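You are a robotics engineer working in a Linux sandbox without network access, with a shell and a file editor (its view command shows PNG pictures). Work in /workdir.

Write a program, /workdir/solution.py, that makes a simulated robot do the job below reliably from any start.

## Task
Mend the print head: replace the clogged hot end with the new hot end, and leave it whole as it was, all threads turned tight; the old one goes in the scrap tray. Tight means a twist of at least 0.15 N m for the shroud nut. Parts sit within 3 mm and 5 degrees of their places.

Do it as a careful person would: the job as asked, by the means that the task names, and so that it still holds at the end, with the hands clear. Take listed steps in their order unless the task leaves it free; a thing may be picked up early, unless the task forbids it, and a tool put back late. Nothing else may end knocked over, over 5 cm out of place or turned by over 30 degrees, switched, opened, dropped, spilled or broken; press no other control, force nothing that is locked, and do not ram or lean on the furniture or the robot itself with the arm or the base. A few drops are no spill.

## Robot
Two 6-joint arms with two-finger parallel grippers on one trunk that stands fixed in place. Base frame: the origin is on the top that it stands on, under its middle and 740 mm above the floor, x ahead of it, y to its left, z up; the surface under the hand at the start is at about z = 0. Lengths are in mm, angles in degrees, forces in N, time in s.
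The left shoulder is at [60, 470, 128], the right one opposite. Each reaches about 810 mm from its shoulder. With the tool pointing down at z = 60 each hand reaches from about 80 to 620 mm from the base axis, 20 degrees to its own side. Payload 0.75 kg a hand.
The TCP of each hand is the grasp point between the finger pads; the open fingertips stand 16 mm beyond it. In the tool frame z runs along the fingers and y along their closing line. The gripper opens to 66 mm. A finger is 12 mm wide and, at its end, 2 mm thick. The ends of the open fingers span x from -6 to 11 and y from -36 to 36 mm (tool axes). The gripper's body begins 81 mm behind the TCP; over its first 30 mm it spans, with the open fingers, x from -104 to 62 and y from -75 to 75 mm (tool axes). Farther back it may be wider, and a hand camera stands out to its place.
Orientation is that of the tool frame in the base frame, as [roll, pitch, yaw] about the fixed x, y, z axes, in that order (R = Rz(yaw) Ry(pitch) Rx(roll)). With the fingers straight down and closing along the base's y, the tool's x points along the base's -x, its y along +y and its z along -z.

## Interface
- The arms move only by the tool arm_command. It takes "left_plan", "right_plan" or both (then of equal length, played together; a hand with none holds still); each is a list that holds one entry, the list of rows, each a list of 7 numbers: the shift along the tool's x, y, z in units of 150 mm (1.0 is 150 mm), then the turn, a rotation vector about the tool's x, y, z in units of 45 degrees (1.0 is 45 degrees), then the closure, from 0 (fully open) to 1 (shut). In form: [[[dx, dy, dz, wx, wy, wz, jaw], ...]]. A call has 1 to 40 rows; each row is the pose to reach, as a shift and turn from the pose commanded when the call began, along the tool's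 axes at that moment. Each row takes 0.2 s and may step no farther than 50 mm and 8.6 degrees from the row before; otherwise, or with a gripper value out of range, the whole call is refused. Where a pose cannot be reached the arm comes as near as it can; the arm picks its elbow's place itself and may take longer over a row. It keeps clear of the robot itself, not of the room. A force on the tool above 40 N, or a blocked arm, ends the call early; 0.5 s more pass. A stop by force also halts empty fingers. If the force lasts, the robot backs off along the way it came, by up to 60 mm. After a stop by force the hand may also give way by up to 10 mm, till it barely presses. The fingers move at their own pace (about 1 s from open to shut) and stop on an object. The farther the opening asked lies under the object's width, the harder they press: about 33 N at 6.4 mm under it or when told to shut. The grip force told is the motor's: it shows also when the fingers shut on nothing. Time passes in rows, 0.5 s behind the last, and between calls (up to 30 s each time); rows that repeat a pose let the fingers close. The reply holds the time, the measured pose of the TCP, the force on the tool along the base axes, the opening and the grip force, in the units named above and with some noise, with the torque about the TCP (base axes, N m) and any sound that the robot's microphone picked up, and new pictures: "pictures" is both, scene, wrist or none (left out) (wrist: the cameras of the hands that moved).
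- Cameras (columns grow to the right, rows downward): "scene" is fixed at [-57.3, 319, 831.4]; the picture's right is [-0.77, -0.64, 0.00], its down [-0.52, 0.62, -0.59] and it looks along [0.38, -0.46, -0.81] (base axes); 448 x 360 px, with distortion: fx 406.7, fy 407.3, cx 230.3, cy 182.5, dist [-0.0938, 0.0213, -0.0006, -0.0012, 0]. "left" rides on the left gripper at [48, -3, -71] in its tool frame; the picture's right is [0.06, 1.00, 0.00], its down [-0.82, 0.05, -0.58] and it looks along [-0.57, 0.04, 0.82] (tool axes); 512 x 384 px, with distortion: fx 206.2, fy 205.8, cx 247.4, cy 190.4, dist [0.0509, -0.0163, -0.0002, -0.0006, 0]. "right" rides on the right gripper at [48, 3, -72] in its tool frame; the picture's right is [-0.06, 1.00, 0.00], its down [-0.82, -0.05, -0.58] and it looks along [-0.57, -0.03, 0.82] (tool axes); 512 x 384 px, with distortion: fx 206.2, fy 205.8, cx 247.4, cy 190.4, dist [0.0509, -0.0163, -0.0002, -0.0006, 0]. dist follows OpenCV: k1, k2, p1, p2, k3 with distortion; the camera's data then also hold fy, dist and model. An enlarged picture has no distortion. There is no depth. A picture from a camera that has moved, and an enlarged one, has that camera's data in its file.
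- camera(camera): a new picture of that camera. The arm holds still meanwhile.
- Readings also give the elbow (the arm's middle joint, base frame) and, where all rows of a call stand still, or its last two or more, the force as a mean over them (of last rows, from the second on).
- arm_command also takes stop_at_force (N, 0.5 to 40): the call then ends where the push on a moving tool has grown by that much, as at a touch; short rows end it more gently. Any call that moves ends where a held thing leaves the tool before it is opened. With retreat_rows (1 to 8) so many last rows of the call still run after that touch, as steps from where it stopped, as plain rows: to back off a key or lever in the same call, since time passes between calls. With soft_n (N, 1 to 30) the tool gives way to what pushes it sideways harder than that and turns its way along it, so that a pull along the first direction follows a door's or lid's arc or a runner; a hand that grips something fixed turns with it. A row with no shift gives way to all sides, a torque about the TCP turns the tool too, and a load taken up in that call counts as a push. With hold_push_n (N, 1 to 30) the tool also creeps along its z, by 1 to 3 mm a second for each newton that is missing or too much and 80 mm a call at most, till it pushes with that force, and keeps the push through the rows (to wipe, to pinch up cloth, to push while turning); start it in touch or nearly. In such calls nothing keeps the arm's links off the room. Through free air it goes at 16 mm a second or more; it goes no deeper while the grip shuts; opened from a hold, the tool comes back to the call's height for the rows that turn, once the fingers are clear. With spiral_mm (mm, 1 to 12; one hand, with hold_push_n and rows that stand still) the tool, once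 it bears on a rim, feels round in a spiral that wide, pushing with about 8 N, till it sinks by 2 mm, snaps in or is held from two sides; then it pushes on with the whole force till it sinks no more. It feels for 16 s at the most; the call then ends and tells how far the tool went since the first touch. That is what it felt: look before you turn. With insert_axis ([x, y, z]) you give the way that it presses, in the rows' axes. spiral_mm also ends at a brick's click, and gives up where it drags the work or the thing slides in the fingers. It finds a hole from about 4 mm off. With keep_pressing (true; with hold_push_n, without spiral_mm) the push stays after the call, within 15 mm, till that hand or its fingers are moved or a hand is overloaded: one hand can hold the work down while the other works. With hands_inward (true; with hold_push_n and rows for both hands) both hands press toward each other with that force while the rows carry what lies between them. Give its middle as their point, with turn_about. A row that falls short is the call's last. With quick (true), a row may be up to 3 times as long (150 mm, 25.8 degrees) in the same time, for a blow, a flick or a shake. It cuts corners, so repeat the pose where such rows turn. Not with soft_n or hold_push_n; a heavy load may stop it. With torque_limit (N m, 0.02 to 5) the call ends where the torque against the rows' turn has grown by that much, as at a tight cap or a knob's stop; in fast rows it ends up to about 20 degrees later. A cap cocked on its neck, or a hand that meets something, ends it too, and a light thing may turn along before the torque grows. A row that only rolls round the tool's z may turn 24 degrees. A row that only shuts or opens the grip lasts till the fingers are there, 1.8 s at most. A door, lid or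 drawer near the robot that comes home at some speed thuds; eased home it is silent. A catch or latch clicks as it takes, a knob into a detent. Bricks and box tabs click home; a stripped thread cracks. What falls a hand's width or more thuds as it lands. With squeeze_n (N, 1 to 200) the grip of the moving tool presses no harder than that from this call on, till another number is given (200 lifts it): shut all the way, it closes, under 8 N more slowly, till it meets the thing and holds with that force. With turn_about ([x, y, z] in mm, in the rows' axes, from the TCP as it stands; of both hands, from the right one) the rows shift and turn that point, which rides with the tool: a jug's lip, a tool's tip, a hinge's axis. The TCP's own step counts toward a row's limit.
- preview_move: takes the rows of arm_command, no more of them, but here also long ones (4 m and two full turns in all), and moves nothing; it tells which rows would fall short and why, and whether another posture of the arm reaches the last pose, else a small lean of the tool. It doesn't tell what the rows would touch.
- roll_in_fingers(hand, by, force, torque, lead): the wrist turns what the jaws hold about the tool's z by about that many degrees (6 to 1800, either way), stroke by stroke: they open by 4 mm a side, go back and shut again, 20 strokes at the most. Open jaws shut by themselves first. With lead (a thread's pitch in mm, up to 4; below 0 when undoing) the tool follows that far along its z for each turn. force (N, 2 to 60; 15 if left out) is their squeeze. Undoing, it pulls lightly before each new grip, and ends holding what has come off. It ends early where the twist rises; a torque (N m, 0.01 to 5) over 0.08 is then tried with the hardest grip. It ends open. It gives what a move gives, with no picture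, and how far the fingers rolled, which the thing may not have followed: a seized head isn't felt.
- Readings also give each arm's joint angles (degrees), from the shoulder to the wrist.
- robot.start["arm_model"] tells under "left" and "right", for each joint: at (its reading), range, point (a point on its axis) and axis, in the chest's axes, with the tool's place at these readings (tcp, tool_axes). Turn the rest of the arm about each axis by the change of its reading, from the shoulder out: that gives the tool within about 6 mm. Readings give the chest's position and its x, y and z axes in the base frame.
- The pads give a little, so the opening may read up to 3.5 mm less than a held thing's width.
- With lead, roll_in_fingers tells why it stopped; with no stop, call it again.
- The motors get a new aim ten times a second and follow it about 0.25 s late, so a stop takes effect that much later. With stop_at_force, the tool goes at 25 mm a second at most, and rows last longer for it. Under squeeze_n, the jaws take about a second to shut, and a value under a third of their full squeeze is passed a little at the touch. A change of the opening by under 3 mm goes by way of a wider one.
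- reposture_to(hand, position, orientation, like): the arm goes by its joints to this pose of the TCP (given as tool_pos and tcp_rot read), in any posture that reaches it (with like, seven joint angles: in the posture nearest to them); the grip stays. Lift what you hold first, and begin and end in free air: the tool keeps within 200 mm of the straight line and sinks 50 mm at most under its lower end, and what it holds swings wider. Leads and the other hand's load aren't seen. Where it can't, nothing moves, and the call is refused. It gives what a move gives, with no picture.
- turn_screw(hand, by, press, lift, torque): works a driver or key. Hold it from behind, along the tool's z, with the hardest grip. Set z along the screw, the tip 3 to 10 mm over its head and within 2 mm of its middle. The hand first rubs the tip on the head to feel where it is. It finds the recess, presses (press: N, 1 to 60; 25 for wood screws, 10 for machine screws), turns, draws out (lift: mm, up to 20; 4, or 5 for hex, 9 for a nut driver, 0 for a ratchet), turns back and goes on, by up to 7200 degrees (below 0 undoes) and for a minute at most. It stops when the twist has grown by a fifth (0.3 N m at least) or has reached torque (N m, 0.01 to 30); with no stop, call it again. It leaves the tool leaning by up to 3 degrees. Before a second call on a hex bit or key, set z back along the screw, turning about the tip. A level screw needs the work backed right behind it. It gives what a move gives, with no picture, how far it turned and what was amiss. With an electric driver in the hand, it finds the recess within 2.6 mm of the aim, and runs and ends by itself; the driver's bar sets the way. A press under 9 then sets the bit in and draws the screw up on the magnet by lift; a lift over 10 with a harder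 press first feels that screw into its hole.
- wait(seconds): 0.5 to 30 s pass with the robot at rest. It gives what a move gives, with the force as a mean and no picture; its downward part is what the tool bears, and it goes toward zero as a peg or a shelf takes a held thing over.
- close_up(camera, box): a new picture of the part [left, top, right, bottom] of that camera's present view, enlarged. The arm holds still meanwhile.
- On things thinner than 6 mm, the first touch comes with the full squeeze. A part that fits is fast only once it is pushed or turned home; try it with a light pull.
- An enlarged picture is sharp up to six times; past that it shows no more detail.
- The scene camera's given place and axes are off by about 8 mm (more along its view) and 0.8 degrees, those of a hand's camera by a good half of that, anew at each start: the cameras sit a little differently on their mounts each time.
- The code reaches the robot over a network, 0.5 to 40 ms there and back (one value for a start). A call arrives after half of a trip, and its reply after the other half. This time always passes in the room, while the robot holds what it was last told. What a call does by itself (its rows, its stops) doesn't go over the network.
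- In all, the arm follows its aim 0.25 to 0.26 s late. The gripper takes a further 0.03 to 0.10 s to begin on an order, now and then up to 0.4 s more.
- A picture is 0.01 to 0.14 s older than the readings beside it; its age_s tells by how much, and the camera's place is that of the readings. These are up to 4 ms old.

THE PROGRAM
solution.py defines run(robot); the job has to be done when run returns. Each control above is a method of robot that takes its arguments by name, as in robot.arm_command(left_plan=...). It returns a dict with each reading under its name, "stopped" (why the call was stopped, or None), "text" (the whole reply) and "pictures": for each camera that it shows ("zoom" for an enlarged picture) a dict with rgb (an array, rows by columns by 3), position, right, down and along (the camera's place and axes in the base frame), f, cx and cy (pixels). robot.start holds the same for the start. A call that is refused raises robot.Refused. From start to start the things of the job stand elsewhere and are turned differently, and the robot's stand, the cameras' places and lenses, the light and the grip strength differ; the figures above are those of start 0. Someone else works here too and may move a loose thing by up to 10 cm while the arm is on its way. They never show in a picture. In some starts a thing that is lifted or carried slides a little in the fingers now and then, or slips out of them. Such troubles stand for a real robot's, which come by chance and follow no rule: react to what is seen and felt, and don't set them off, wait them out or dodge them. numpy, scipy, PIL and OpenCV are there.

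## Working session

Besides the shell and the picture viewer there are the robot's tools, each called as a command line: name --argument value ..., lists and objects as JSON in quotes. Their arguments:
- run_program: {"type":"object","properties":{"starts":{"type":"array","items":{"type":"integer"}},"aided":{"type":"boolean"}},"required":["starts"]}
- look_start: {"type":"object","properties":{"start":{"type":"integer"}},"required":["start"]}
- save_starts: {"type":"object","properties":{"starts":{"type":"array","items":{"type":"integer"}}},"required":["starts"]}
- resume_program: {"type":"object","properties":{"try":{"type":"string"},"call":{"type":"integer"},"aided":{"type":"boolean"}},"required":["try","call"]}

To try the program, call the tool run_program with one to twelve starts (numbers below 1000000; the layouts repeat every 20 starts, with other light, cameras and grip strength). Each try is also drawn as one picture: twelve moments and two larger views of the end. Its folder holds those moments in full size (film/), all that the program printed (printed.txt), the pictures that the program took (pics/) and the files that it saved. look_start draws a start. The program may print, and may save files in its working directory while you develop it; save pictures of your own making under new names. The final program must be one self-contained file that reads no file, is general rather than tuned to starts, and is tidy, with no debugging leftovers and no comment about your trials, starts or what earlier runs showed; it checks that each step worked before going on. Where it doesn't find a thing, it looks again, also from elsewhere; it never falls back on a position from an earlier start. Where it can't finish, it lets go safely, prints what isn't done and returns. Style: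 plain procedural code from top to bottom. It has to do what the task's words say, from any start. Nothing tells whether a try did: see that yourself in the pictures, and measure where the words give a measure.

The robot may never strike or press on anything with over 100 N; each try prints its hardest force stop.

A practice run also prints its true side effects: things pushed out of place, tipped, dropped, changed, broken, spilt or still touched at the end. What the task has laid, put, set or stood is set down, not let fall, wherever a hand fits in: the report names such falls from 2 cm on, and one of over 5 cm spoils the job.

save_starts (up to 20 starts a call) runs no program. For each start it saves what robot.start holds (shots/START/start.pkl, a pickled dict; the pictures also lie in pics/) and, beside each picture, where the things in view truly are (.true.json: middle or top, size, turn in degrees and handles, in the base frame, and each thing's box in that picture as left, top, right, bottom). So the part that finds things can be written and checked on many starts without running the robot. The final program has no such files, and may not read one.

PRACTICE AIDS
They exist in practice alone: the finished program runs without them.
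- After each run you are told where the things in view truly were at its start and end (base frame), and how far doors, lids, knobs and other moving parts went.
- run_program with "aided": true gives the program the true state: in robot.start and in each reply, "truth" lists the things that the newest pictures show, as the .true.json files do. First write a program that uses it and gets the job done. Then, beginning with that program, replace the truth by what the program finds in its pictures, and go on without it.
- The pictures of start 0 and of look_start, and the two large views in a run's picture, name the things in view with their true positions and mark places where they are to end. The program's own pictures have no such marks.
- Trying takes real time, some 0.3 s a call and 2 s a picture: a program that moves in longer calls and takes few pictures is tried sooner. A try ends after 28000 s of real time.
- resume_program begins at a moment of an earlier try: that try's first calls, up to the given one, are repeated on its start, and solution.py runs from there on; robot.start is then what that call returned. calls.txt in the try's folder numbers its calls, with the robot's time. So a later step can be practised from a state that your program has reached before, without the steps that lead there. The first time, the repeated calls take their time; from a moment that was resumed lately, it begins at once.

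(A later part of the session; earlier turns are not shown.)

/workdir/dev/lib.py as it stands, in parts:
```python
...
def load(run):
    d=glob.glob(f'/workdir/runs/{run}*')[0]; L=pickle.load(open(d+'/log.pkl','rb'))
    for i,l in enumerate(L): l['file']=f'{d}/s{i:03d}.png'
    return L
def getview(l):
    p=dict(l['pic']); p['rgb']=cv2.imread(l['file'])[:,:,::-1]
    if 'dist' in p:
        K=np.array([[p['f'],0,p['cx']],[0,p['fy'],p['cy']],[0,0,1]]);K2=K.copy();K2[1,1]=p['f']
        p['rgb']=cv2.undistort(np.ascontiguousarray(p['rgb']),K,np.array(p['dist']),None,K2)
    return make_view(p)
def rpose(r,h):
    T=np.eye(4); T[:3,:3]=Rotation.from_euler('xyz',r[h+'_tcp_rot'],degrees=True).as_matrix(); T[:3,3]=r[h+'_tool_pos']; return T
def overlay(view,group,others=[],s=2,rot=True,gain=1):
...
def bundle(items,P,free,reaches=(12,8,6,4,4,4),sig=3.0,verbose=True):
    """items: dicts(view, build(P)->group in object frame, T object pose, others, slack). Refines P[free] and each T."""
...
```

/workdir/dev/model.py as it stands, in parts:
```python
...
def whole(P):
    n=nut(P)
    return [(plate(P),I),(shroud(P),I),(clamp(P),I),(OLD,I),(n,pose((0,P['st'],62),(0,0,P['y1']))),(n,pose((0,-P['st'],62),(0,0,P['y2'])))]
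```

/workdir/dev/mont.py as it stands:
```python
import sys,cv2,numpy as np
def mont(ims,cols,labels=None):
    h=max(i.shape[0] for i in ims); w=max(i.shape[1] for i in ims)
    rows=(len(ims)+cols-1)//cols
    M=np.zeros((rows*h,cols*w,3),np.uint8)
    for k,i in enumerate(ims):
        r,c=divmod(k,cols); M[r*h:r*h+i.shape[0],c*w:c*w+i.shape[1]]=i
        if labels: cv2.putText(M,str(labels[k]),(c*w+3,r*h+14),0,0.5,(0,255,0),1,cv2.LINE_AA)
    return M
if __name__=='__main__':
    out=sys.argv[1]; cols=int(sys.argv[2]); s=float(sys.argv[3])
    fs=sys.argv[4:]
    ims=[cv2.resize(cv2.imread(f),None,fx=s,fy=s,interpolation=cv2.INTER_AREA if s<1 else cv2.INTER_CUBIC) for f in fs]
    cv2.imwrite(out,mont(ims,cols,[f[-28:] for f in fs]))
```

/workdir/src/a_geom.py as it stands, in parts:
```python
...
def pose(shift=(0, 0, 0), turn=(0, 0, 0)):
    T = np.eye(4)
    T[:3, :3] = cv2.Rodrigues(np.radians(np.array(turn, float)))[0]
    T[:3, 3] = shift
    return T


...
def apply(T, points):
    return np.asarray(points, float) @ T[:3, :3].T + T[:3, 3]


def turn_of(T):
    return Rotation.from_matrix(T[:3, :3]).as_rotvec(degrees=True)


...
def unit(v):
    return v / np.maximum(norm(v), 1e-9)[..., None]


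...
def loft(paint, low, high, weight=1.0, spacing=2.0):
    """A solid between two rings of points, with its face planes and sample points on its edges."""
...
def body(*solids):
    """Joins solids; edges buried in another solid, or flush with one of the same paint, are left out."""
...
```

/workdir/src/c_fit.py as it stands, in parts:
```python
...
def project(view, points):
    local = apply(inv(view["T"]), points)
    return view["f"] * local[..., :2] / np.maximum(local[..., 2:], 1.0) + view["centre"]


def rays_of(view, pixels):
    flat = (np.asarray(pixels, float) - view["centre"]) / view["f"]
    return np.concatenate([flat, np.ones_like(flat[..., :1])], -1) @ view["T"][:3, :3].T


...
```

View /workdir/dev/m1.png

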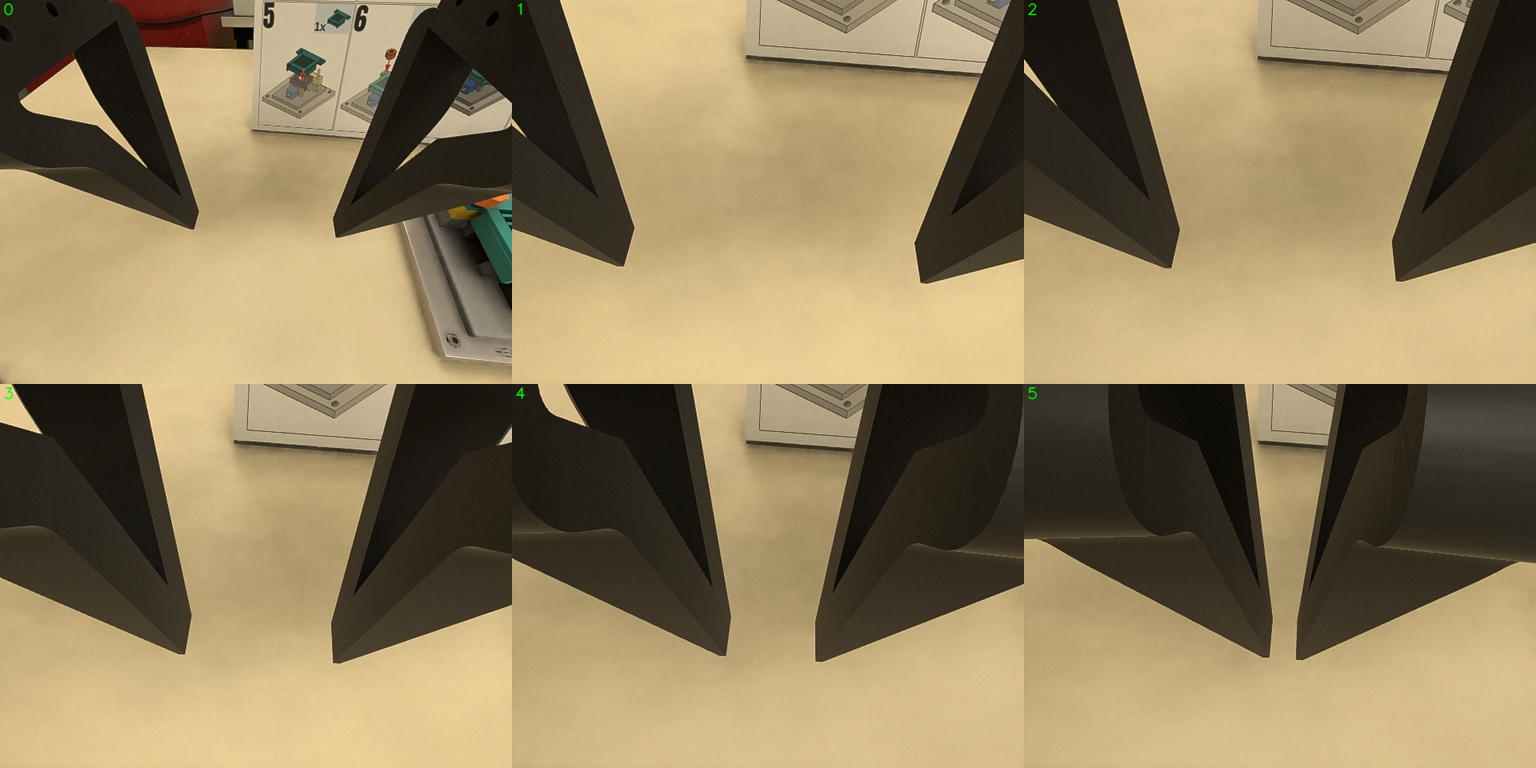

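```bash
cd /workdir; cat > dev/t3.py <<'E'
from model import *
P=pickle.load(open('dev/P.pkl','rb'))
H=pose((307,60,0))
g=[(s,H@T) for s,T in whole(P)]
out={}
for run in('005_start0','005_start31'):
  L=load(run);R=[]
  for i in range(6,len(L)):
    v=getview(L[i])
    D,share,sd=fit(v,g,[],H@pose((-30,0,40)),[10,10,10,4,4,4],(44,24,12,6,4,3))
    R.append(dict(tag=L[i]['tag'],cam=inv(D)@v['T'],given=v['T'],read=rpose(L[i]['state'],'left'),cmd=L[i]['cmd']['left'],q=L[i]['state']['left_joint angles'],share=share,F=L[i]['state']['left_wrist_force'],Tq=L[i]['state']['left_torque']))
  out[run]=R
pickle.dump(out,open('dev/r5.pkl','wb'))
E
python3 dev/t3.py; cat > dev/t4.py <<'E'
from lib import *
out=pickle.load(open('dev/r5.pkl','rb'))
for run,R in out.items():
  for r in (R if run.endswith('t0') else R[:17]):
    tool=r['cam']@inv(r['given'])@r['read']
    print(f"{r['tag']:8s} {r['share']:.2f} q6={r['q'][6]:6.1f}",'read-cmd',(r['read'][:3,3]-r['cmd'][:3,3]).round(1),'true-read',(tool[:3,3]-r['read'][:3,3]).round(1),turn_of(tool@inv(r['read'])).round(1))
E
python3 dev/t4.py
```

```text
roll     0.92 q6=  61.7 read-cmd [-0.7  1.7  2.9] true-read [-3.1 -7.   1.1] [-1.6 -1.3  1.7]
roll     0.92 q6=  91.5 read-cmd [-0.2  1.5  2.2] true-read [-2.3 -7.3  0.9] [-1.6 -1.7  1.5]
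roll     0.94 q6= 121.5 read-cmd [ 0.6 -0.5  2.2] true-read [-1.3 -7.2  1.1] [-1.5 -1.9  1.6]
roll     0.94 q6= 151.7 read-cmd [1.3 0.  1.8] true-read [-0.3 -6.8  1.1] [-1.2 -2.1  1.6]
roll     0.95 q6= 122.4 read-cmd [1.2 0.1 1.6] true-read [-1.2 -7.   1.2] [-1.4 -1.9  1.7]
roll     0.92 q6=  92.4 read-cmd [0.7 0.8 1.4] true-read [-2.5 -7.2  1.1] [-1.7 -1.7  1.6]
roll     0.92 q6=  62.1 read-cmd [0.8 0.8 1.4] true-read [-3.3 -7.   1.1] [-1.6 -1.3  1.8]
roll     0.90 q6=  32.5 read-cmd [0.8 0.8 1.3] true-read [-3.7 -6.1  1.1] [-1.3 -1.1  1.7]
roll     0.95 q6=   2.1 read-cmd [0.7 0.7 1.3] true-read [-4.1 -5.2  1.1] [-1.  -1.   1.9]
roll     0.90 q6= -27.8 read-cmd [0.7 0.8 1.2] true-read [-3.1 -3.8  0.9] [-0.9 -0.9  1.7]
roll     0.94 q6= -57.7 read-cmd [0.8 0.8 1.2] true-read [-2.7 -3.6  1.2] [-0.5 -1.1  1.7]
roll     0.93 q6= -87.9 read-cmd [1.  1.  1.1] true-read [-1.3 -3.4  1. ] [-0.5 -1.4  1.7]
roll     0.93 q6=-117.7 read-cmd [0.9 1.  1.1] true-read [-0.4 -3.7  1.3] [-0.5 -1.8  1.7]
roll     0.91 q6=-147.9 read-cmd [0.6 0.8 1. ] true-read [ 0.1 -4.8  1.2] [-0.7 -2.   1.7]
roll     0.93 q6=-118.6 read-cmd [0.2 0.5 1. ] true-read [-0.3 -3.8  1.3] [-0.5 -1.8  1.6]
roll     0.91 q6= -28.8 read-cmd [0.5 0.7 1.1] true-read [-3.2 -4.1  1.1] [-0.8 -0.9  1.6]
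roll     0.92 q6=  61.2 read-cmd [0.  0.4 1.1] true-read [-3.1 -7.1  1. ] [-1.6 -1.3  1.5]
ax0 2    0.92 q6=  61.6 read-cmd [-1.8  0.5  1.2] true-read [-3.3 -6.9  0.8] [-1.6 -1.3  1.7]
ax0 4    0.92 q6=  61.5 read-cmd [-1.5  1.1  1. ] true-read [-3.  -6.9  1. ] [-1.6 -1.3  1.6]
ax0 6    0.92 q6=  61.4 read-cmd [-2.   0.9  0.8] true-read [-3.1 -6.8  1. ] [-1.6 -1.3  1.7]
ax0 8    0.92 q6=  61.2 read-cmd [-2.2  0.7  1.1] true-read [-3.2 -6.8  1. ] [-1.6 -1.4  1.7]
ax0 10   0.93 q6=  60.9 read-cmd [-1.7  1.2  0.4] true-read [-3.4 -6.9  1. ] [-1.6 -1.4  1.7]
ax0 20   0.95 q6=  59.8 read-cmd [-0.7  2.2  1.4] true-read [-3.  -6.5  1.2] [-1.5 -1.4  1.7]
ax0 18   0.95 q6=  59.8 read-cmd [1.3 1.7 1. ] true-read [-2.9 -6.8  1.1] [-1.5 -1.4  1.7]
ax0 16   0.95 q6=  59.9 read-cmd [2.  0.7 0.9] true-read [-2.9 -6.8  1.1] [-1.5 -1.4  1.7]
ax0 14   0.95 q6=  60.2 read-cmd [ 1.6 -0.4  0.9] true-read [-3.1 -6.7  1.1] [-1.5 -1.4  1.7]
ax0 12   0.95 q6=  60.4 read-cmd [ 0.9 -0.1 -1.7] true-read [-2.9 -7.   1. ] [-1.5 -1.3  1.7]
ax0 10   0.94 q6=  60.7 read-cmd [ 0.5 -0.3 -2.3] true-read [-3.  -6.9  1.2] [-1.5 -1.4  1.7]
ax0 0    0.92 q6=  61.7 read-cmd [ 0.8 -0.9 -6.9] true-read [-2.9 -6.9  0.8] [-1.6 -1.3  1.7]
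ax1 2    0.92 q6=  61.7 read-cmd [ 0.1 -1.1 -6.7] true-read [-3.1 -7.1  0.8] [-1.6 -1.3  1.6]
ax1 4    0.92 q6=  61.7 read-cmd [-0.8 -1.5 -6.9] true-read [-3.2 -6.9  0.8] [-1.6 -1.3  1.6]
ax1 6    0.92 q6=  61.7 read-cmd [-1.  -2.2 -7. ] true-read [-2.9 -6.9  0.9] [-1.6 -1.3  1.6]
ax1 8    0.90 q6=  61.6 read-cmd [-0.8 -1.4 -6.2] true-read [-3.1 -6.9  1.2] [-1.6 -1.3  1.6]
ax1 10   0.90 q6=  61.4 read-cmd [-0.6 -1.  -6.1] true-read [-2.9 -7.2  1.2] [-1.6 -1.3  1.6]
ax1 20   0.86 q6=  60.8 read-cmd [-0.1 -2.2 -6.4] true-read [-2.7 -6.9  1. ] [-1.6 -1.3  1.6]
ax1 18   0.86 q6=  60.8 read-cmd [-0.1 -0.1 -6.4] true-read [-2.7 -6.9  0.9] [-1.6 -1.3  1.6]
ax1 16   0.86 q6=  60.8 read-cmd [-0.1  1.9 -6.2] true-read [-2.7 -6.8  0.9] [-1.6 -1.3  1.6]
ax1 14   0.88 q6=  60.9 read-cmd [ 0.1  1.7 -3.3] true-read [-3.  -6.8  1. ] [-1.6 -1.4  1.6]
ax1 12   0.87 q6=  61.0 read-cmd [-0.1  2.1 -1.8] true-read [-2.9 -6.8  1.2] [-1.6 -1.3  1.7]
ax1 10   0.89 q6=  61.2 read-cmd [-0.4  2.5  0.3] true-read [-3.  -7.   0.9] [-1.6 -1.3  1.7]
ax1 0    0.92 q6=  61.7 read-cmd [-0.2  2.2  0.5] true-read [-3.3 -6.9  1.1] [-1.6 -1.3  1.7]
ax2 2    0.92 q6=  61.7 read-cmd [ 0.   1.9 -0.4] true-read [-3.1 -6.6  0.9] [-1.6 -1.3  1.7]
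ax2 4    0.92 q6=  61.7 read-cmd [0.1 1.7 0. ] true-read [-3.3 -6.7  0.9] [-1.6 -1.4  1.7]
ax2 6    0.92 q6=  61.7 read-cmd [-0.1  2.1 -1.8] true-read [-3.1 -7.   1. ] [-1.6 -1.3  1.7]
ax2 8    0.92 q6=  61.7 read-cmd [-0.1  2.1 -2.1] true-read [-3.2 -6.9  1. ] [-1.6 -1.3  1.7]
ax2 10   0.92 q6=  61.7 read-cmd [-0.3  2.5 -3.6] true-read [-3.1 -7.   1.1] [-1.6 -1.3  1.7]
ax2 20   0.91 q6=  61.7 read-cmd [-0.3  2.7 -7.2] true-read [-3.4 -7.   1. ] [-1.6 -1.4  1.7]
ax2 18   0.92 q6=  61.7 read-cmd [-0.3  2.5 -4.8] true-read [-3.3 -7.   1. ] [-1.6 -1.4  1.7]
ax2 16   0.92 q6=  61.7 read-cmd [-0.2  2.1 -2.7] true-read [-3.2 -7.   0.9] [-1.6 -1.4  1.7]
ax2 14   0.92 q6=  61.7 read-cmd [ 0.4  1.1 -0.6] true-read [-3.3 -7.   0.8] [-1.6 -1.3  1.7]
ax2 12   0.92 q6=  61.7 read-cmd [1.1 0.1 1.5] true-read [-3.3 -6.9  1.2] [-1.6 -1.4  1.7]
ax2 10   0.92 q6=  61.7 read-cmd [ 1.5 -0.9  3.2] true-read [-3.1 -7.   1.2] [-1.6 -1.3  1.7]
ax2 0    0.92 q6=  61.7 read-cmd [ 1.8 -1.2  5.8] true-read [-3.3 -7.   1. ] [-1.6 -1.3  1.7]
rot0 2   0.92 q6=  62.2 read-cmd [-0.2  1.5 -0.1] true-read [-3.  -7.   0.6] [-1.6 -1.4  1.6]
rot0 4   0.92 q6=  62.7 read-cmd [0.  1.9 1.2] true-read [-3.4 -7.   0.7] [-1.7 -1.4  1.6]
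rot0 8   0.89 q6=  63.7 read-cmd [-0.4  2.1  1.2] true-read [-3.2 -7.1  0.2] [-1.7 -1.5  1.6]
rot0 4   0.91 q6=  63.4 read-cmd [-1.1 -1.6 -7.3] true-read [-3.1 -7.1  0.5] [-1.6 -1.5  1.6]
rot0 2   0.92 q6=  62.7 read-cmd [-0.5 -1.  -6. ] true-read [-2.9 -7.1  0.6] [-1.6 -1.3  1.6]
rot0 0   0.92 q6=  62.4 read-cmd [-0.9 -1.  -6. ] true-read [-3.1 -6.9  0.8] [-1.6 -1.3  1.6]
rot0 -4  0.90 q6=  61.0 read-cmd [-0.2 -1.  -5.9] true-read [-2.8 -7.   1.3] [-1.6 -1.2  1.7]
rot0 -8  0.86 q6=  59.1 read-cmd [-0.1 -1.  -5.3] true-read [-2.9 -6.5  1.6] [-1.6 -1.2  1.7]
rot0 -4  0.90 q6=  60.2 read-cmd [0.3 2.6 1.2] true-read [-2.9 -6.6  1.5] [-1.6 -1.2  1.7]
rot0 0   0.92 q6=  61.8 read-cmd [0.6 2.3 0.9] true-read [-3.3 -7.1  1.1] [-1.6 -1.3  1.7]
rot1 2   0.93 q6=  61.0 read-cmd [-1.3  1.2  1.2] true-read [-3.  -6.8  1. ] [-1.5 -1.4  1.7]
rot1 4   0.93 q6=  60.0 read-cmd [-1.   1.1  0.8] true-read [-2.8 -6.6  0.9] [-1.5 -1.3  1.8]
rot1 8   0.95 q6=  57.9 read-cmd [-1.   1.4  1.7] true-read [-2.5 -6.4  0.6] [-1.2 -1.5  1.9]
rot1 4   0.92 q6=  59.4 read-cmd [ 0.3 -0.4 -4.9] true-read [-2.7 -6.6  0.9] [-1.4 -1.3  1.9]
rot1 2   0.92 q6=  60.3 read-cmd [ 0.6 -1.  -6.1] true-read [-2.8 -6.8  0.8] [-1.5 -1.3  1.8]
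rot1 0   0.92 q6=  61.5 read-cmd [ 0.8 -1.  -6.2] true-read [-2.9 -6.9  0.8] [-1.6 -1.3  1.7]
rot1 -4  0.92 q6=  63.8 read-cmd [ 0.7 -1.  -6.1] true-read [-3.3 -7.2  1.1] [-1.7 -1.2  1.5]
rot1 -8  0.91 q6=  66.5 read-cmd [ 0.7 -0.8 -6.3] true-read [-3.9 -7.4  1.3] [-1.9 -1.2  1.4]
rot1 -4  0.92 q6=  64.5 read-cmd [-0.6  2.  -4.8] true-read [-3.1 -7.2  1. ] [-1.8 -1.3  1.5]
rot1 0   0.92 q6=  61.9 read-cmd [-0.3  2.1  0.8] true-read [-3.2 -6.8  1.1] [-1.6 -1.4  1.6]
wait     0.92 q6=  61.9 read-cmd [-0.3  1.3  1.2] true-read [-2.9 -6.8  0.8] [-1.6 -1.3  1.6]
wait     0.92 q6=  61.9 read-cmd [-0.1  1.1  1.4] true-read [-3.  -6.7  0.8] [-1.6 -1.3  1.6]
wait     0.92 q6=  61.9 read-cmd [0.  0.8 1.5] true-read [-2.9 -6.9  0.8] [-1.6 -1.3  1.6]
roll     0.93 q6=  61.5 read-cmd [0.9 1.3 1.1] true-read [-0.8  2.4  3.9] [ 0.7 -0.2  1.8]
roll     0.94 q6=  91.4 read-cmd [0.6 1.1 1.3] true-read [-0.4  1.4  3.9] [ 0.8 -0.1  1.7]
roll     0.95 q6= 121.5 read-cmd [0.6 1.1 1.4] true-read [0.9 0.7 3.9] [0.9 0.  1.7]
roll     0.93 q6= 151.4 read-cmd [0.6 1.  1.4] true-read [1.8 0.6 4. ] [0.8 0.2 1.7]
roll     0.95 q6= 122.2 read-cmd [0.4 0.8 1.4] true-read [0.8 0.8 4.2] [0.9 0.  1.7]
roll     0.94 q6=  92.2 read-cmd [0.7 0.5 1.5] true-read [-0.4  1.3  4.2] [ 0.8 -0.1  1.8]
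roll     0.93 q6=  62.3 read-cmd [0.6 0.4 1.5] true-read [-0.9  2.5  3.9] [ 0.7 -0.1  1.8]
roll     0.95 q6=  32.3 read-cmd [0.7 0.3 1.5] true-read [-0.7  3.5  4.1] [ 0.7 -0.1  1.9]
roll     0.93 q6=   2.2 read-cmd [0.8 0.4 1.4] true-read [0.  4.6 4.1] [ 0.7 -0.   1.9]
roll     0.90 q6= -27.7 read-cmd [0.7 0.4 1.4] true-read [1.5 5.2 3.8] [0.6 0.2 1.8]
roll     0.93 q6= -57.9 read-cmd [0.5 0.3 1.3] true-read [2.5 5.  4.3] [0.5 0.2 1.7]
roll     0.34 q6= -88.1 read-cmd [0.4 0.3 1.3] true-read [ 2.8 -9.1  3.5] [-1.3  0.   1.6]
roll     0.93 q6=-117.6 read-cmd [0.9 0.5 1.2] true-read [3.9 3.4 4.1] [0.6 0.2 1.7]
roll     0.93 q6=-148.1 read-cmd [0.2 0.1 1.2] true-read [3.7 2.  4.3] [0.7 0.2 1.8]
roll     0.94 q6=-118.5 read-cmd [0.2 0.  1.2] true-read [3.9 3.2 4.3] [0.6 0.2 1.6]
roll     0.91 q6= -28.5 read-cmd [ 0.2 -0.1  1.2] true-read [1.4 5.  3.8] [0.6 0.2 1.7]
roll     0.93 q6=  61.5 read-cmd [0.3 0.  1.1] true-read [-0.8  2.3  3.8] [ 0.7 -0.1  1.7]
```

```bash
cd /workdir; cat > dev/t5.py <<'E'
from lib import *
def fk(m,q):
    T=np.eye(4);J=np.zeros((6,6));ax=[];pt=[]
    for k,i in enumerate([0,1,3,4,5,6]):
        a=unit(np.array(m['axis'][i]));p=np.array(m['point'][i])+[0,0,127.9]
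        ax.append(T[:3,:3]@a);pt.append(apply(T,p))
        T=T@pose(p)@pose(turn=a*(q[k]-m['at'][i]))@pose(-p)
    E=np.eye(4);E[:3,:3]=Rotation.from_matrix(np.array(m['tool_axes']).T).as_matrix();E[:3,3]=np.array(m['tcp'])+[0,0,127.9]
    T=T@E
    return T,np.vstack([np.radians(np.cross(ax,T[:3,3]-np.array(pt))).T,np.array(ax).T])
def ik(m,T,q):
    q=np.array(q,float)
    for _ in range(6):
        A,J=fk(m,q);q+=np.linalg.solve(J,np.r_[T[:3,3]-A[:3,3],turn_of(T@inv(A))])
    return q
out=pickle.load(open('dev/r5.pkl','rb'))
for run,R in out.items():
  m=pickle.load(open(f'shots/{run.split("start")[1]}/start.pkl','rb'))['arm_model']['left']
  X=[];Y=[];prev=None
  for k,r in enumerate(R):
    q=np.array(r['q'])[[0,1,3,4,5,6]];qr=ik(m,r['read'],q);qc=ik(m,r['cmd'],q)
    J=fk(m,qr)[1];tau=J[:3].T@np.array(r['F'])/np.radians(1)/1000+J[3:].T@np.array(r['Tq'])
    X.append(qc-qr);Y.append(tau)
    if k>16 and (k<53 and run.endswith('31') or k in(22,28,34,40,46,52)): print(f"{r['tag']:8s}",'moved',qr-prev,'lag',qc-qr,'tau',tau)
    prev=qr
  X=np.array(X);Y=np.array(Y)
  for j in range(6):
    c=np.polyfit(X[:,j],Y[:,j],1);print(j,c,np.std(Y[:,j]-np.polyval(c,X[:,j])).round(3),np.percentile(X[:,j],[3,97]))
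E
python3 dev/t5.py
```

```text
ax0 20   moved [-1.22  0.88 -1.6  -0.    0.72 -1.02] lag [ 0.    0.49 -0.51  0.14 -0.01 -0.22] tau [0.01 0.85 2.21 0.05 1.27 0.03]
ax0 0    moved [ 1.1  -0.24  1.3  -0.05 -0.52  1.01] lag [-0.06 -1.25  0.64  0.21 -0.41 -0.  ] tau [-0.16  0.07 -1.96 -0.02 -1.46 -0.  ]
ax1 20   moved [-0.61 -1.47  2.37  0.04 -0.99 -0.52] lag [-0.23 -1.29  0.73  0.18 -0.38 -0.37] tau [-0.27  0.13 -1.68 -0.12 -1.2  -0.01]
ax1 0    moved [ 0.59  1.76 -2.81  0.    1.05  0.59] lag [ 0.01  0.43 -0.58  0.23  0.16 -0.04] tau [-0.08  0.37  1.84 -0.03  1.15  0.01]
ax2 20   moved [-0.01  0.03 -1.29 -0.01  1.7  -0.01] lag [ 0.06 -0.4  -0.77  0.16  0.24  0.03] tau [0.02 1.08 1.38 0.06 0.42 0.02]
ax2 0    moved [-0.04  0.15  1.2   0.05 -1.66 -0.05] lag [ 0.06  0.24  0.75  0.17 -0.45  0.02] tau [-0.05 -0.74 -0.83 -0.02 -0.17 -0.01]
0 [-0.08 -0.01] 0.238 [-0.34  0.18]
1 [0.32 0.19] 0.419 [-1.24  0.65]
2 [-2.94  0.03] 0.634 [-0.8   0.68]
3 [-0.07  0.02] 0.109 [-0.16  0.56]
4 [2.45 0.25] 0.64 [-0.48  0.46]
5 [-0.03 -0.  ] 0.022 [-0.71  0.4 ]
ax0 2    moved [ 0.01  0.02 -0.03 -0.    0.01  0.01] lag [-0.27  0.26 -0.19  0.18  0.03 -0.  ] tau [-0.13  0.89  1.67 -0.05  0.76  0.01]
ax0 4    moved [-0.28  0.05 -0.04  0.   -0.01 -0.08] lag [-0.2   0.39 -0.45  0.18  0.15 -0.14] tau [ 0.46  0.71  1.84  0.2   1.01 -0.01]
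ax0 6    moved [-0.22  0.19 -0.3   0.    0.11 -0.32] lag [-0.2   0.4  -0.46  0.18  0.16 -0.04] tau [-0.22  0.55  2.05 -0.1   1.23  0.02]
ax0 8    moved [-0.21  0.24 -0.36  0.    0.12 -0.11] lag [-0.2   0.35 -0.4   0.18  0.15 -0.14] tau [0.24 0.52 1.84 0.12 1.07 0.04]
ax0 10   moved [-0.26  0.11 -0.16  0.05 -0.04 -0.37] lag [-0.15  0.43 -0.56  0.13  0.31  0.02] tau [ 0.11  0.51  1.76  0.01  1.04 -0.03]
ax0 20   moved [-1.12  0.87 -1.39 -0.09  0.47 -1.01] lag [-0.08  0.57 -0.78  0.21  0.45 -0.03] tau [ 0.02  0.87  2.1  -0.04  1.12 -0.03]
ax0 18   moved [ 0.    0.04 -0.08  0.    0.04  0.  ] lag [ 0.12  0.32 -0.36  0.21  0.28  0.18] tau [-0.18  0.46  1.58 -0.14  0.9   0.01]
ax0 16   moved [ 0.27 -0.03  0.05 -0.   -0.02  0.17] lag [ 0.06  0.15 -0.08  0.21  0.17  0.22] tau [ 0.2  -0.61  0.03  0.03  0.31 -0.06]
ax0 14   moved [ 0.07  0.   -0.   -0.    0.    0.07] lag [ 0.2  -0.05  0.24  0.21  0.05  0.36] tau [-0.19 -0.47 -0.4  -0.13 -0.08 -0.07]
ax0 12   moved [0.3  0.06 0.26 0.02 0.04 0.3 ] lag [ 0.11 -0.31  0.3   0.19 -0.11  0.27] tau [-0.21 -0.37 -1.2  -0.1  -0.65 -0.  ]
ax0 10   moved [0.18 0.03 0.05 0.04 0.06 0.17] lag [ 0.15 -0.53  0.56  0.15 -0.29  0.31] tau [-0.05 -0.23 -0.95 -0.04 -0.53 -0.02]
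ax0 0    moved [ 1.2  -0.29  1.69 -0.07 -0.64  1.12] lag [ 0.02 -1.19  0.39  0.22 -0.22  0.27] tau [-0.17 -0.22 -1.91 -0.12 -1.27 -0.  ]
ax1 2    moved [-0.02 -0.28  0.41  0.   -0.13  0.08] lag [-0.08 -1.26  0.52  0.22 -0.29  0.07] tau [ 0.31 -0.27 -2.06  0.14 -1.35  0.01]
ax1 4    moved [-0.01 -0.34  0.57 -0.   -0.23 -0.01] lag [-0.19 -1.25  0.5   0.22 -0.26 -0.04] tau [-0.12 -0.37 -2.21 -0.03 -1.45  0.03]
ax1 6    moved [-0.08 -0.36  0.63 -0.   -0.27 -0.08] lag [-0.22 -1.24  0.41  0.22 -0.19 -0.07] tau [-0.31 -0.1  -2.07 -0.09 -1.43 -0.  ]
ax1 8    moved [-0.15 -0.38  0.48  0.05 -0.19 -0.16] lag [-0.2  -1.2   0.46  0.17 -0.19 -0.04] tau [ 0.35 -0.13 -1.84  0.18 -1.24  0.03]
ax1 10   moved [-0.17 -0.31  0.43 -0.   -0.12 -0.17] lag [-0.14 -1.23  0.56  0.18 -0.26  0.02] tau [ 0.19  0.08 -1.76  0.07 -1.26 -0.  ]
ax1 20   moved [-0.58 -1.84  2.82 -0.01 -0.98 -0.47] lag [-0.18 -1.06  0.33  0.19 -0.2  -0.13] tau [ 0.05 -0.15 -1.92 -0.03 -1.25 -0.02]
ax1 18   moved [-0.01 -0.03  0.06 -0.   -0.04 -0.01] lag [-0.04 -0.7  -0.24  0.19  0.01  0.01] tau [ 0.18  0.77  0.3   0.05 -0.1  -0.02]
ax1 16   moved [-0.02 -0.   -0.11  0.05  0.03 -0.03] lag [ 0.1  -0.36 -0.64  0.14  0.16  0.17] tau [-0.02  1.08  1.32 -0.03  0.47 -0.01]
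ax1 14   moved [ 0.05  0.04 -0.78 -0.07  0.24  0.06] lag [ 0.18 -0.07 -0.38  0.2   0.1   0.23] tau [ 0.07  1.25  1.62  0.03  0.5  -0.02]
ax1 12   moved [ 0.15 -0.08 -0.55  0.07  0.09  0.03] lag [ 0.15  0.34 -0.35  0.13  0.2   0.32] tau [ 0.08  0.53  1.7   0.03  0.87 -0.01]
ax1 10   moved [ 0.2   0.24 -0.48 -0.09  0.18  0.23] lag [ 0.07  0.44 -0.41  0.22  0.2   0.22] tau [-0.16  0.39  1.73 -0.08  0.99 -0.01]
ax1 0    moved [ 0.65  1.55 -2.52 -0.    0.97  0.65] lag [ 0.01  0.59 -0.59  0.22  0.23  0.16] tau [-0.13  0.53  1.8  -0.08  1.04 -0.02]
ax2 2    moved [ 0.01  0.11 -0.42  0.    0.3   0.01] lag [-0.    0.39 -0.42  0.22  0.26  0.15] tau [ 0.21  0.58  2.02  0.09  1.18 -0.01]
ax2 4    moved [-0.02  0.02 -0.27  0.04  0.38 -0.03] lag [ 0.02  0.28 -0.41  0.18  0.22  0.18] tau [-0.47  0.75  1.83 -0.18  0.96  0.  ]
ax2 6    moved [ 0.03  0.01 -0.12 -0.05  0.19  0.04] lag [-0.    0.19 -0.55  0.23  0.37  0.15] tau [-0.18  0.9   1.9  -0.04  0.92 -0.02]
ax2 8    moved [-0.02  0.01 -0.33  0.04  0.45 -0.03] lag [ 0.02  0.1  -0.48  0.19  0.26  0.18] tau [-0.04  0.78  1.49 -0.02  0.65  0.  ]
ax2 10   moved [ 0.02  0.05 -0.4   0.    0.36  0.02] lag [-0.   -0.03 -0.34  0.19  0.24  0.16] tau [ 0.05  0.35  1.19  0.    0.66 -0.04]
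ax2 20   moved [-0.01  0.01 -1.31 -0.01  1.75 -0.01] lag [ 0.01 -0.39 -0.41  0.2   0.23  0.17] tau [ 0.01  0.98  1.13 -0.01  0.3   0.02]
ax2 18   moved [-0.   -0.01 -0.03  0.    0.03 -0.  ] lag [ 0.01 -0.32 -0.1   0.2  -0.16  0.17] tau [ 0.44  0.2   0.29  0.13  0.14 -0.01]
ax2 16   moved [-0.   -0.07  0.09  0.01 -0.24 -0.  ] lag [ 0.01 -0.18  0.09  0.19 -0.26  0.18] tau [-0.2  -0.31 -0.34 -0.05 -0.    0.02]
ax2 14   moved [ 0.06  0.02  0.04 -0.03 -0.42  0.06] lag [-0.05 -0.13  0.32  0.23 -0.18  0.11] tau [ 0.18 -0.98 -1.21  0.1  -0.37  0.02]
ax2 12   moved [-0.04 -0.04  0.21  0.05 -0.25 -0.05] lag [-0.01 -0.01  0.38  0.18 -0.28  0.16] tau [ 0.05 -0.85 -1.32  0.   -0.5  -0.  ]
ax2 10   moved [ 0.    0.06  0.23 -0.   -0.29  0.  ] lag [-0.01  0.    0.42  0.18 -0.33  0.15] tau [ 0.05 -0.89 -0.98  0.01 -0.2  -0.  ]
ax2 0    moved [-0.01 -0.02  1.32  0.01 -1.75 -0.01] lag [-0.    0.44  0.39  0.17 -0.29  0.17] tau [-0.09 -0.58 -0.57 -0.06 -0.07 -0.04]
0 [-0.54 -0.05] 0.196 [-0.24  0.2 ]
1 [0.26 0.23] 0.434 [-1.36  0.56]
2 [-3.12  0.32] 0.56 [-0.58  0.81]
3 [ 0.03 -0.03] 0.085 [-0.13  0.59]
4 [2.67 0.25] 0.511 [-0.58  0.37]
5 [-0.03  0.  ] 0.023 [-0.53  0.32]
```

```bash
cd /workdir; cat > dev/t6.py <<'E'
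from lib import *
from scipy.optimize import least_squares
out=pickle.load(open('dev/r5.pkl','rb'))
P=dict(xa=-6,xb=6,t=2,ua=-11,ub=11,ut=16,gap=0,k=0,lean=0)
def mk(op):
    def build(P):
        p=type('o',(),P);h=op/2*(1+p.k/100)+p.gap
        return [(body(*[loft('black',[(p.xa,s*h,16),(p.xb,s*h,16),(p.xb,s*(h+p.t),16),(p.xa,s*(h+p.t),16)],[(p.ua,s*(h+p.lean),-14),(p.ub,s*(h+p.lean),-14),(p.ub,s*(h+p.ut),-14),(p.ua,s*(h+p.ut),-14)],spacing=.7) for s in(-1,1)]),np.eye(4))]
    return build
items=[]
for run,R in out.items():
    R=[r for r in R if r['share']>.8]
    X0=inv(R[0]['read'])@R[0]['given']
    def res(x):
        A=pose((280,60,115))@pose(x[:3],x[3:6])@pose((-280,-60,-115));X=pose(x[6:9],x[9:])@X0;o=[x[6:9]/30,x[9:]/3]
        for r in R[:17]:
            D=inv(A@r['read'])@r['cam']@inv(X);o+=[D[:3,3],turn_of(D)*2]
        return np.concatenate(o)
    s=least_squares(res,np.zeros(12));print(run,s.x,np.std(s.fun));X=pose(s.x[6:9],s.x[9:])@X0;print(X[:3,3],X0[:3,3])
    L=load(run)
    for i in range(1,6):
        v=getview(L[i]);v['T']=X;op=L[i]['state']['left_opening'];b=mk(op)
        D,share,sd=fit(v,b(P),[],np.eye(4),[4,4,4,.01,.01,.5],(40,20,10))
        items.append(dict(view=v,build=b,T=D,T0=np.eye(4),slack=[.1,3,6,.01,.01,1],op=op))
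P2=bundle(items,P,[k for k in P if k!='k'],reaches=(16,12,8,6,4,3))
for it in items: print(it['op'],it['T'][:3,3],turn_of(it['T']))
cv2.imwrite('dev/m1.png',mont([overlay(it['view'],[(s,it['T']@T) for s,T in it['build'](P2)])[200:620] for it in (items[0],items[8])],1))
E
python3 dev/t6.py
```

```text
005_start0 [-1.96 -5.97 -1.34 -0.98 -1.55  1.6   1.18 -1.12 -2.43  0.59  0.21 -0.08] 0.11649641296798297
[ 48.59  -3.65 -74.02] [ 47.68  -3.2  -71.38]
005_start31 [ 1.37  2.21  2.16  0.72  0.04  1.74  2.08  0.32 -1.68 -0.   -0.1   0.02] 0.10284393621220092
[ 50.03  -3.18 -73.03] [ 47.82  -3.52 -71.44]
xa=-1.75, xb=5.48, t=5.43, ua=-11.06, ub=8.67, ut=12.71, gap=0.12, lean=2.45
sd [0.13 0.12 0.15 0.14 0.18 0.22 0.03 0.05]
share [0.51 0.37 0.31 0.33 0.35 0.5  0.36 0.28 0.32 0.36]
rms [0.44 0.41 0.38 0.57 0.59 0.41 0.37 0.53 0.61 0.57]
66.0 [-0.03 -0.09 -0.68] [-0.    0.   -0.02]
50.1 [-0.15  0.11 -1.  ] [0.   0.   0.78]
33.0 [ 0.03  0.03 -0.13] [-0.   -0.    0.35]
20.1 [-0.02  0.1   1.93] [0.   0.   0.55]
6.0 [-0.01  0.07  1.87] [-0.   -0.    0.39]
65.9 [ 0.06 -0.16  2.  ] [-0.    0.   -0.25]
49.9 [0.   0.11 0.92] [0.   0.   0.72]
33.1 [ 0.04 -0.01  4.57] [0.   0.   0.19]
19.9 [ 0.07 -0.04  5.24] [-0.   -0.    0.03]
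5.9 [-0.   -0.03  5.2 ] [ 0.   -0.    0.09]
```

View /workdir/dev/m1.png

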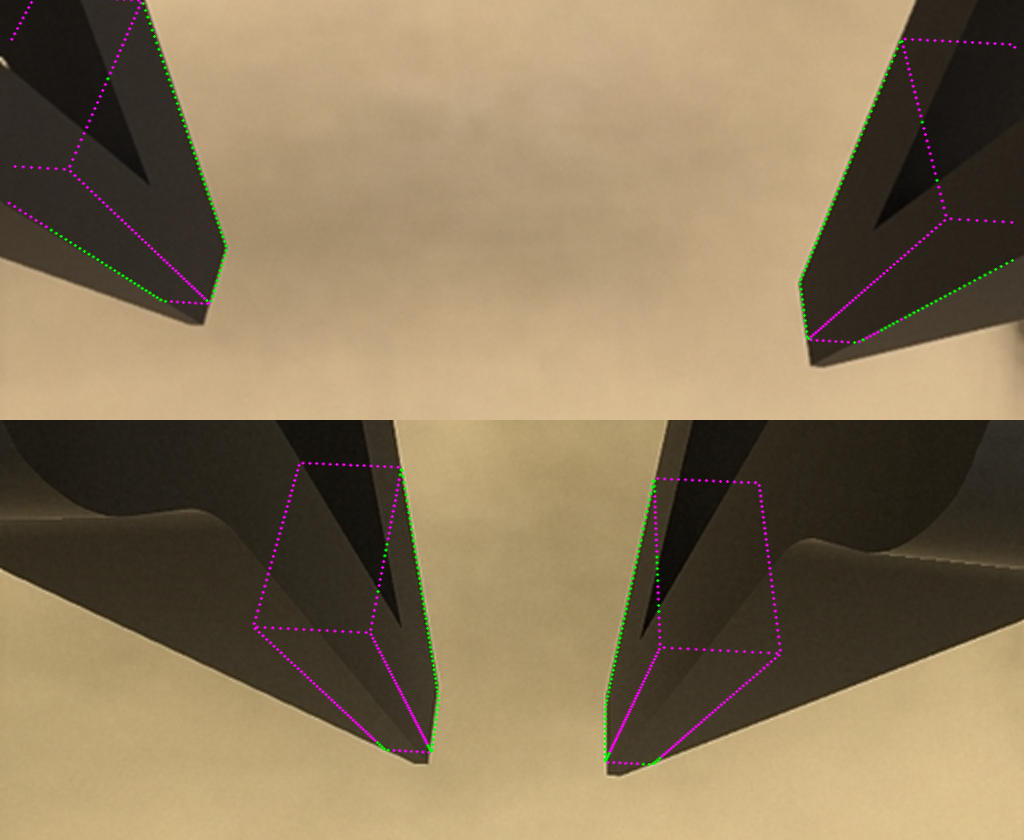

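```bash
cd /workdir; python3 - <<'E'
s=open('dev/t6.py').read()
s=s[:s.index('P2=bundle')]+'''
for it,pairs,oy in((items[0],[((203,324),(810,365)),((226,247),(799,284)),((192,324),(822,367)),((143,0),(902,40))],200),(items[8],[((428,763),(607,775)),((437,690),(606,699))],200-420)):
  v=it['view']
  for a,b in pairs:
    r=rays_of(v,[(511.25-a[0]/2,383.25-(a[1]+oy)/2),(511.25-b[0]/2,383.25-(b[1]+oy)/2)]);e=v['T'][:3,3]
    print([e+x*(np.sign(x[1])*it['op']/2-e[1])/x[1] for x in r])
'''
open('dev/t7.py','w').write(s)
E
python3 dev/t7.py
```

```text
005_start0 [-1.96 -5.97 -1.34 -0.98 -1.55  1.6   1.18 -1.12 -2.43  0.59  0.21 -0.08] 0.11649641296798297
[ 48.59  -3.65 -74.02] [ 47.68  -3.2  -71.38]
005_start31 [ 1.37  2.21  2.16  0.72  0.04  1.74  2.08  0.32 -1.68 -0.   -0.1   0.02] 0.10284393621220092
[ 50.03  -3.18 -73.03] [ 47.82  -3.52 -71.44]
[array([ 8.15, 33.  , 14.95]), array([  8.65, -33.  ,  14.89])]
[array([-1.72, 33.  , 15.08]), array([ -1.21, -33.  ,  14.98])]
[array([ 9.51, 33.  , 12.14]), array([ 10.43, -33.  ,  11.24])]
[array([ -7.46,  33.  , -18.27]), array([ -5.84, -33.  , -19.72])]
[array([ 7.86,  9.95, 19.22]), array([ 9.86, -9.95, 15.4 ])]
[array([-1.32,  9.95, 18.76]), array([-0.54, -9.95, 17.4 ])]
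```

```bash
cd /workdir; python3 - <<'E'
s=open('dev/t6.py').read()
s=s.replace("P=dict(xa=-6,xb=6,t=2,ua=-11,ub=11,ut=16,gap=0,k=0,lean=0)","P=dict(xa=-1.7,xb=8,t=1.3,ua=-7,ub=14,ut=14,gap=0,k=0,lean=0)")
s=s.replace("        return [(body(*","        b=(body(*").replace("for s in(-1,1)]),np.eye(4))]","for s in(-1,1)]))\n        k=b['samples'][:,0,2]>-12.01\n        return [({**b,**{n:b[n][k] for n in('samples','paints','weights')}},np.eye(4))]")
s=s.replace("slack=[.1,3,6,.01,.01,1]","slack=[1,3,6,.01,.01,1]").replace("v['T']=X;","v['T']=pose((0,0,1))@X;")
open('dev/t6.py','w').write(s)
E
python3 dev/t6.py
```

```text
005_start0 [-1.96 -5.97 -1.34 -0.98 -1.55  1.6   1.18 -1.12 -2.43  0.59  0.21 -0.08] 0.11649641296798297
[ 48.59  -3.65 -74.02] [ 47.68  -3.2  -71.38]
005_start31 [ 1.37  2.21  2.16  0.72  0.04  1.74  2.08  0.32 -1.68 -0.   -0.1   0.02] 0.10284393621220092
[ 50.03  -3.18 -73.03] [ 47.82  -3.52 -71.44]
xa=-2.64, xb=8.66, t=-0.05, ua=0.02, ub=14.08, ut=3.65, gap=-0.03, lean=3.60
sd [0.41 0.37 0.14 0.47 0.39 0.23 0.15 0.29]
share [0.59 0.57 0.46 0.36 0.39 0.55 0.5  0.45 0.32 0.38]
rms [0.34 0.35 0.38 0.51 0.58 0.35 0.35 0.38 0.53 0.61]
66.0 [-0.   -0.03 -0.44] [-0.  -0.   0.4]
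50.1 [-0.09 -0.04 -0.32] [-0.    0.    0.45]
33.0 [-0.06 -0.06 -0.6 ] [-0.    0.    0.44]
20.1 [-0.35  0.   -0.35] [-0.   -0.   -0.13]
6.0 [ 0.22 -0.04 -2.32] [ 0.   -0.   -0.05]
65.9 [ 0.16 -0.12  2.37] [-0.   -0.    0.12]
49.9 [ 0.16 -0.14  2.27] [-0.   -0.    0.16]
33.1 [-0.09 -0.14  2.6 ] [-0.   0.   0.2]
19.9 [ 0.11 -0.12  1.69] [ 0.   -0.   -0.34]
5.9 [ 0.7  -0.17 -0.19] [ 0.   -0.   -0.27]
```

View /workdir/dev/m1.png

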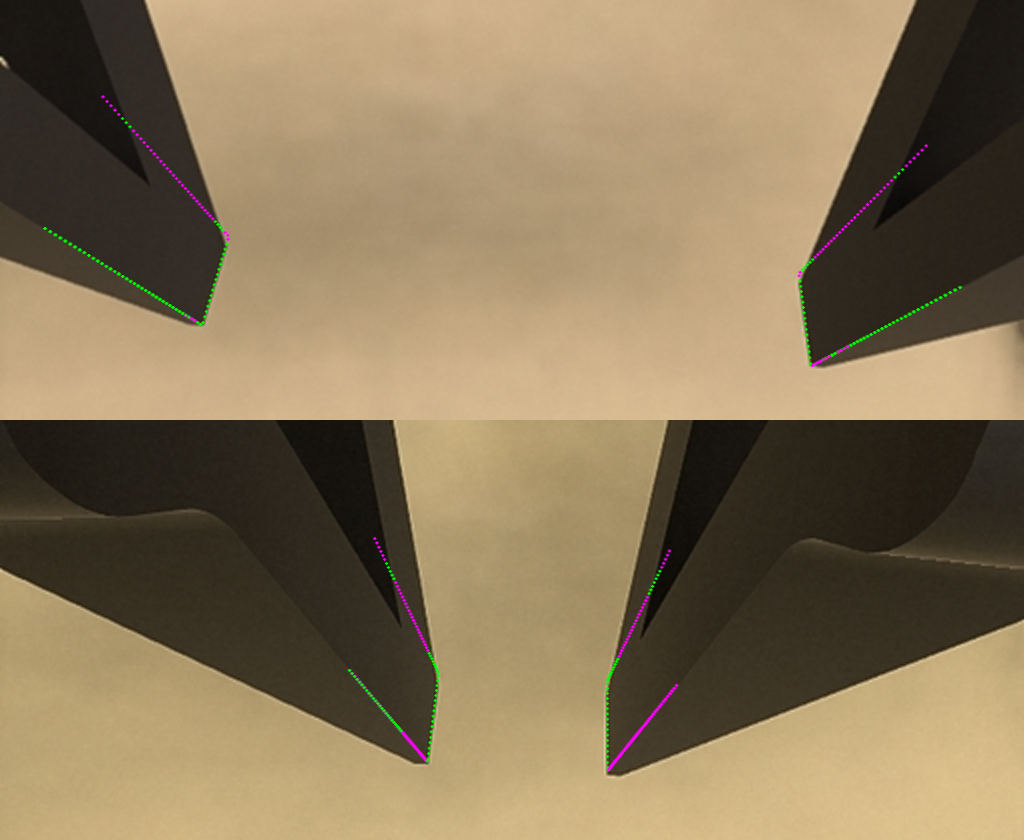

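```bash
cd /workdir; python3 - <<'E'
s=open('dev/t6.py').read()
s=s[:s.index('P2=bundle')]+'''
from scipy.ndimage import distance_transform_edt as edt,map_coordinates
for it in items:
    g=cv2.resize(it['view']['rgb'].mean(2),None,fx=3,fy=3,interpolation=cv2.INTER_CUBIC);m=g<100
    it['dt']=(edt(m)-edt(~m)-np.where(m,.5,-.5))/3
t=np.linspace(.1,.9,12)[:,None]
def res(x):
    xa,xb,tt,ua,ub,ut,gap,lean,dz=x[:9];o=[]
    for j,it in enumerate(items):
        e=x[9+6*(j//5):][:6];T=pose(e[:3],e[3:]);h=it['op']/2+gap+x[21+j]
        for s in(-1,1):
            for a,b in(((ua,h+lean,-14),(xa,h,16+dz)),((xa,h,16+dz),(xb,h,16)),((xb,h+tt*.3,16),(xb,h+tt*.7,16)),((xb,h+tt,16),(ub,h+ut,-14))):
                p=project(it['view'],apply(T,(np.array(a)*(1-t)+np.array(b)*t)*[1,s,1]))
                o.append(map_coordinates(it['dt'],(p*3+1).T[::-1],order=1,mode='nearest')*((p[:,0]>0)&(p[:,0]<511)))
    return np.concatenate(o+[x[9:21]/np.tile([.05,.3,2,.3,.3,.5],2),x[21:]/.02,[dz*30]])
s=least_squares(res,np.r_[-1.5,8.4,1.3,-6,14,16,0,0,0,np.zeros(22)],diff_step=None,loss='soft_l1')
print(s.x[:9],s.x[9:15],s.x[15:21],s.x[21:],np.std(s.fun))
'''
open('dev/t7.py','w').write(s)
E
python3 dev/t7.py
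```

```text
005_start0 [-1.96 -5.97 -1.34 -0.98 -1.55  1.6   1.18 -1.12 -2.43  0.59  0.21 -0.08] 0.11649641296798297
[ 48.59  -3.65 -74.02] [ 47.68  -3.2  -71.38]
005_start31 [ 1.37  2.21  2.16  0.72  0.04  1.74  2.08  0.32 -1.68 -0.   -0.1   0.02] 0.10284393621220092
[ 50.03  -3.18 -73.03] [ 47.82  -3.52 -71.44]
[ -1.46   8.61   1.57 -11.97  14.29  15.8   -0.08   2.98   0.  ] [-0.06  0.01 -0.22  0.11  0.04  0.4 ] [ 0.06 -0.08  2.7   0.07  0.08  0.07] [ 0.   -0.01  0.   -0.01 -0.    0.01  0.01 -0.02  0.01  0.01] 0.21062113707734884
```

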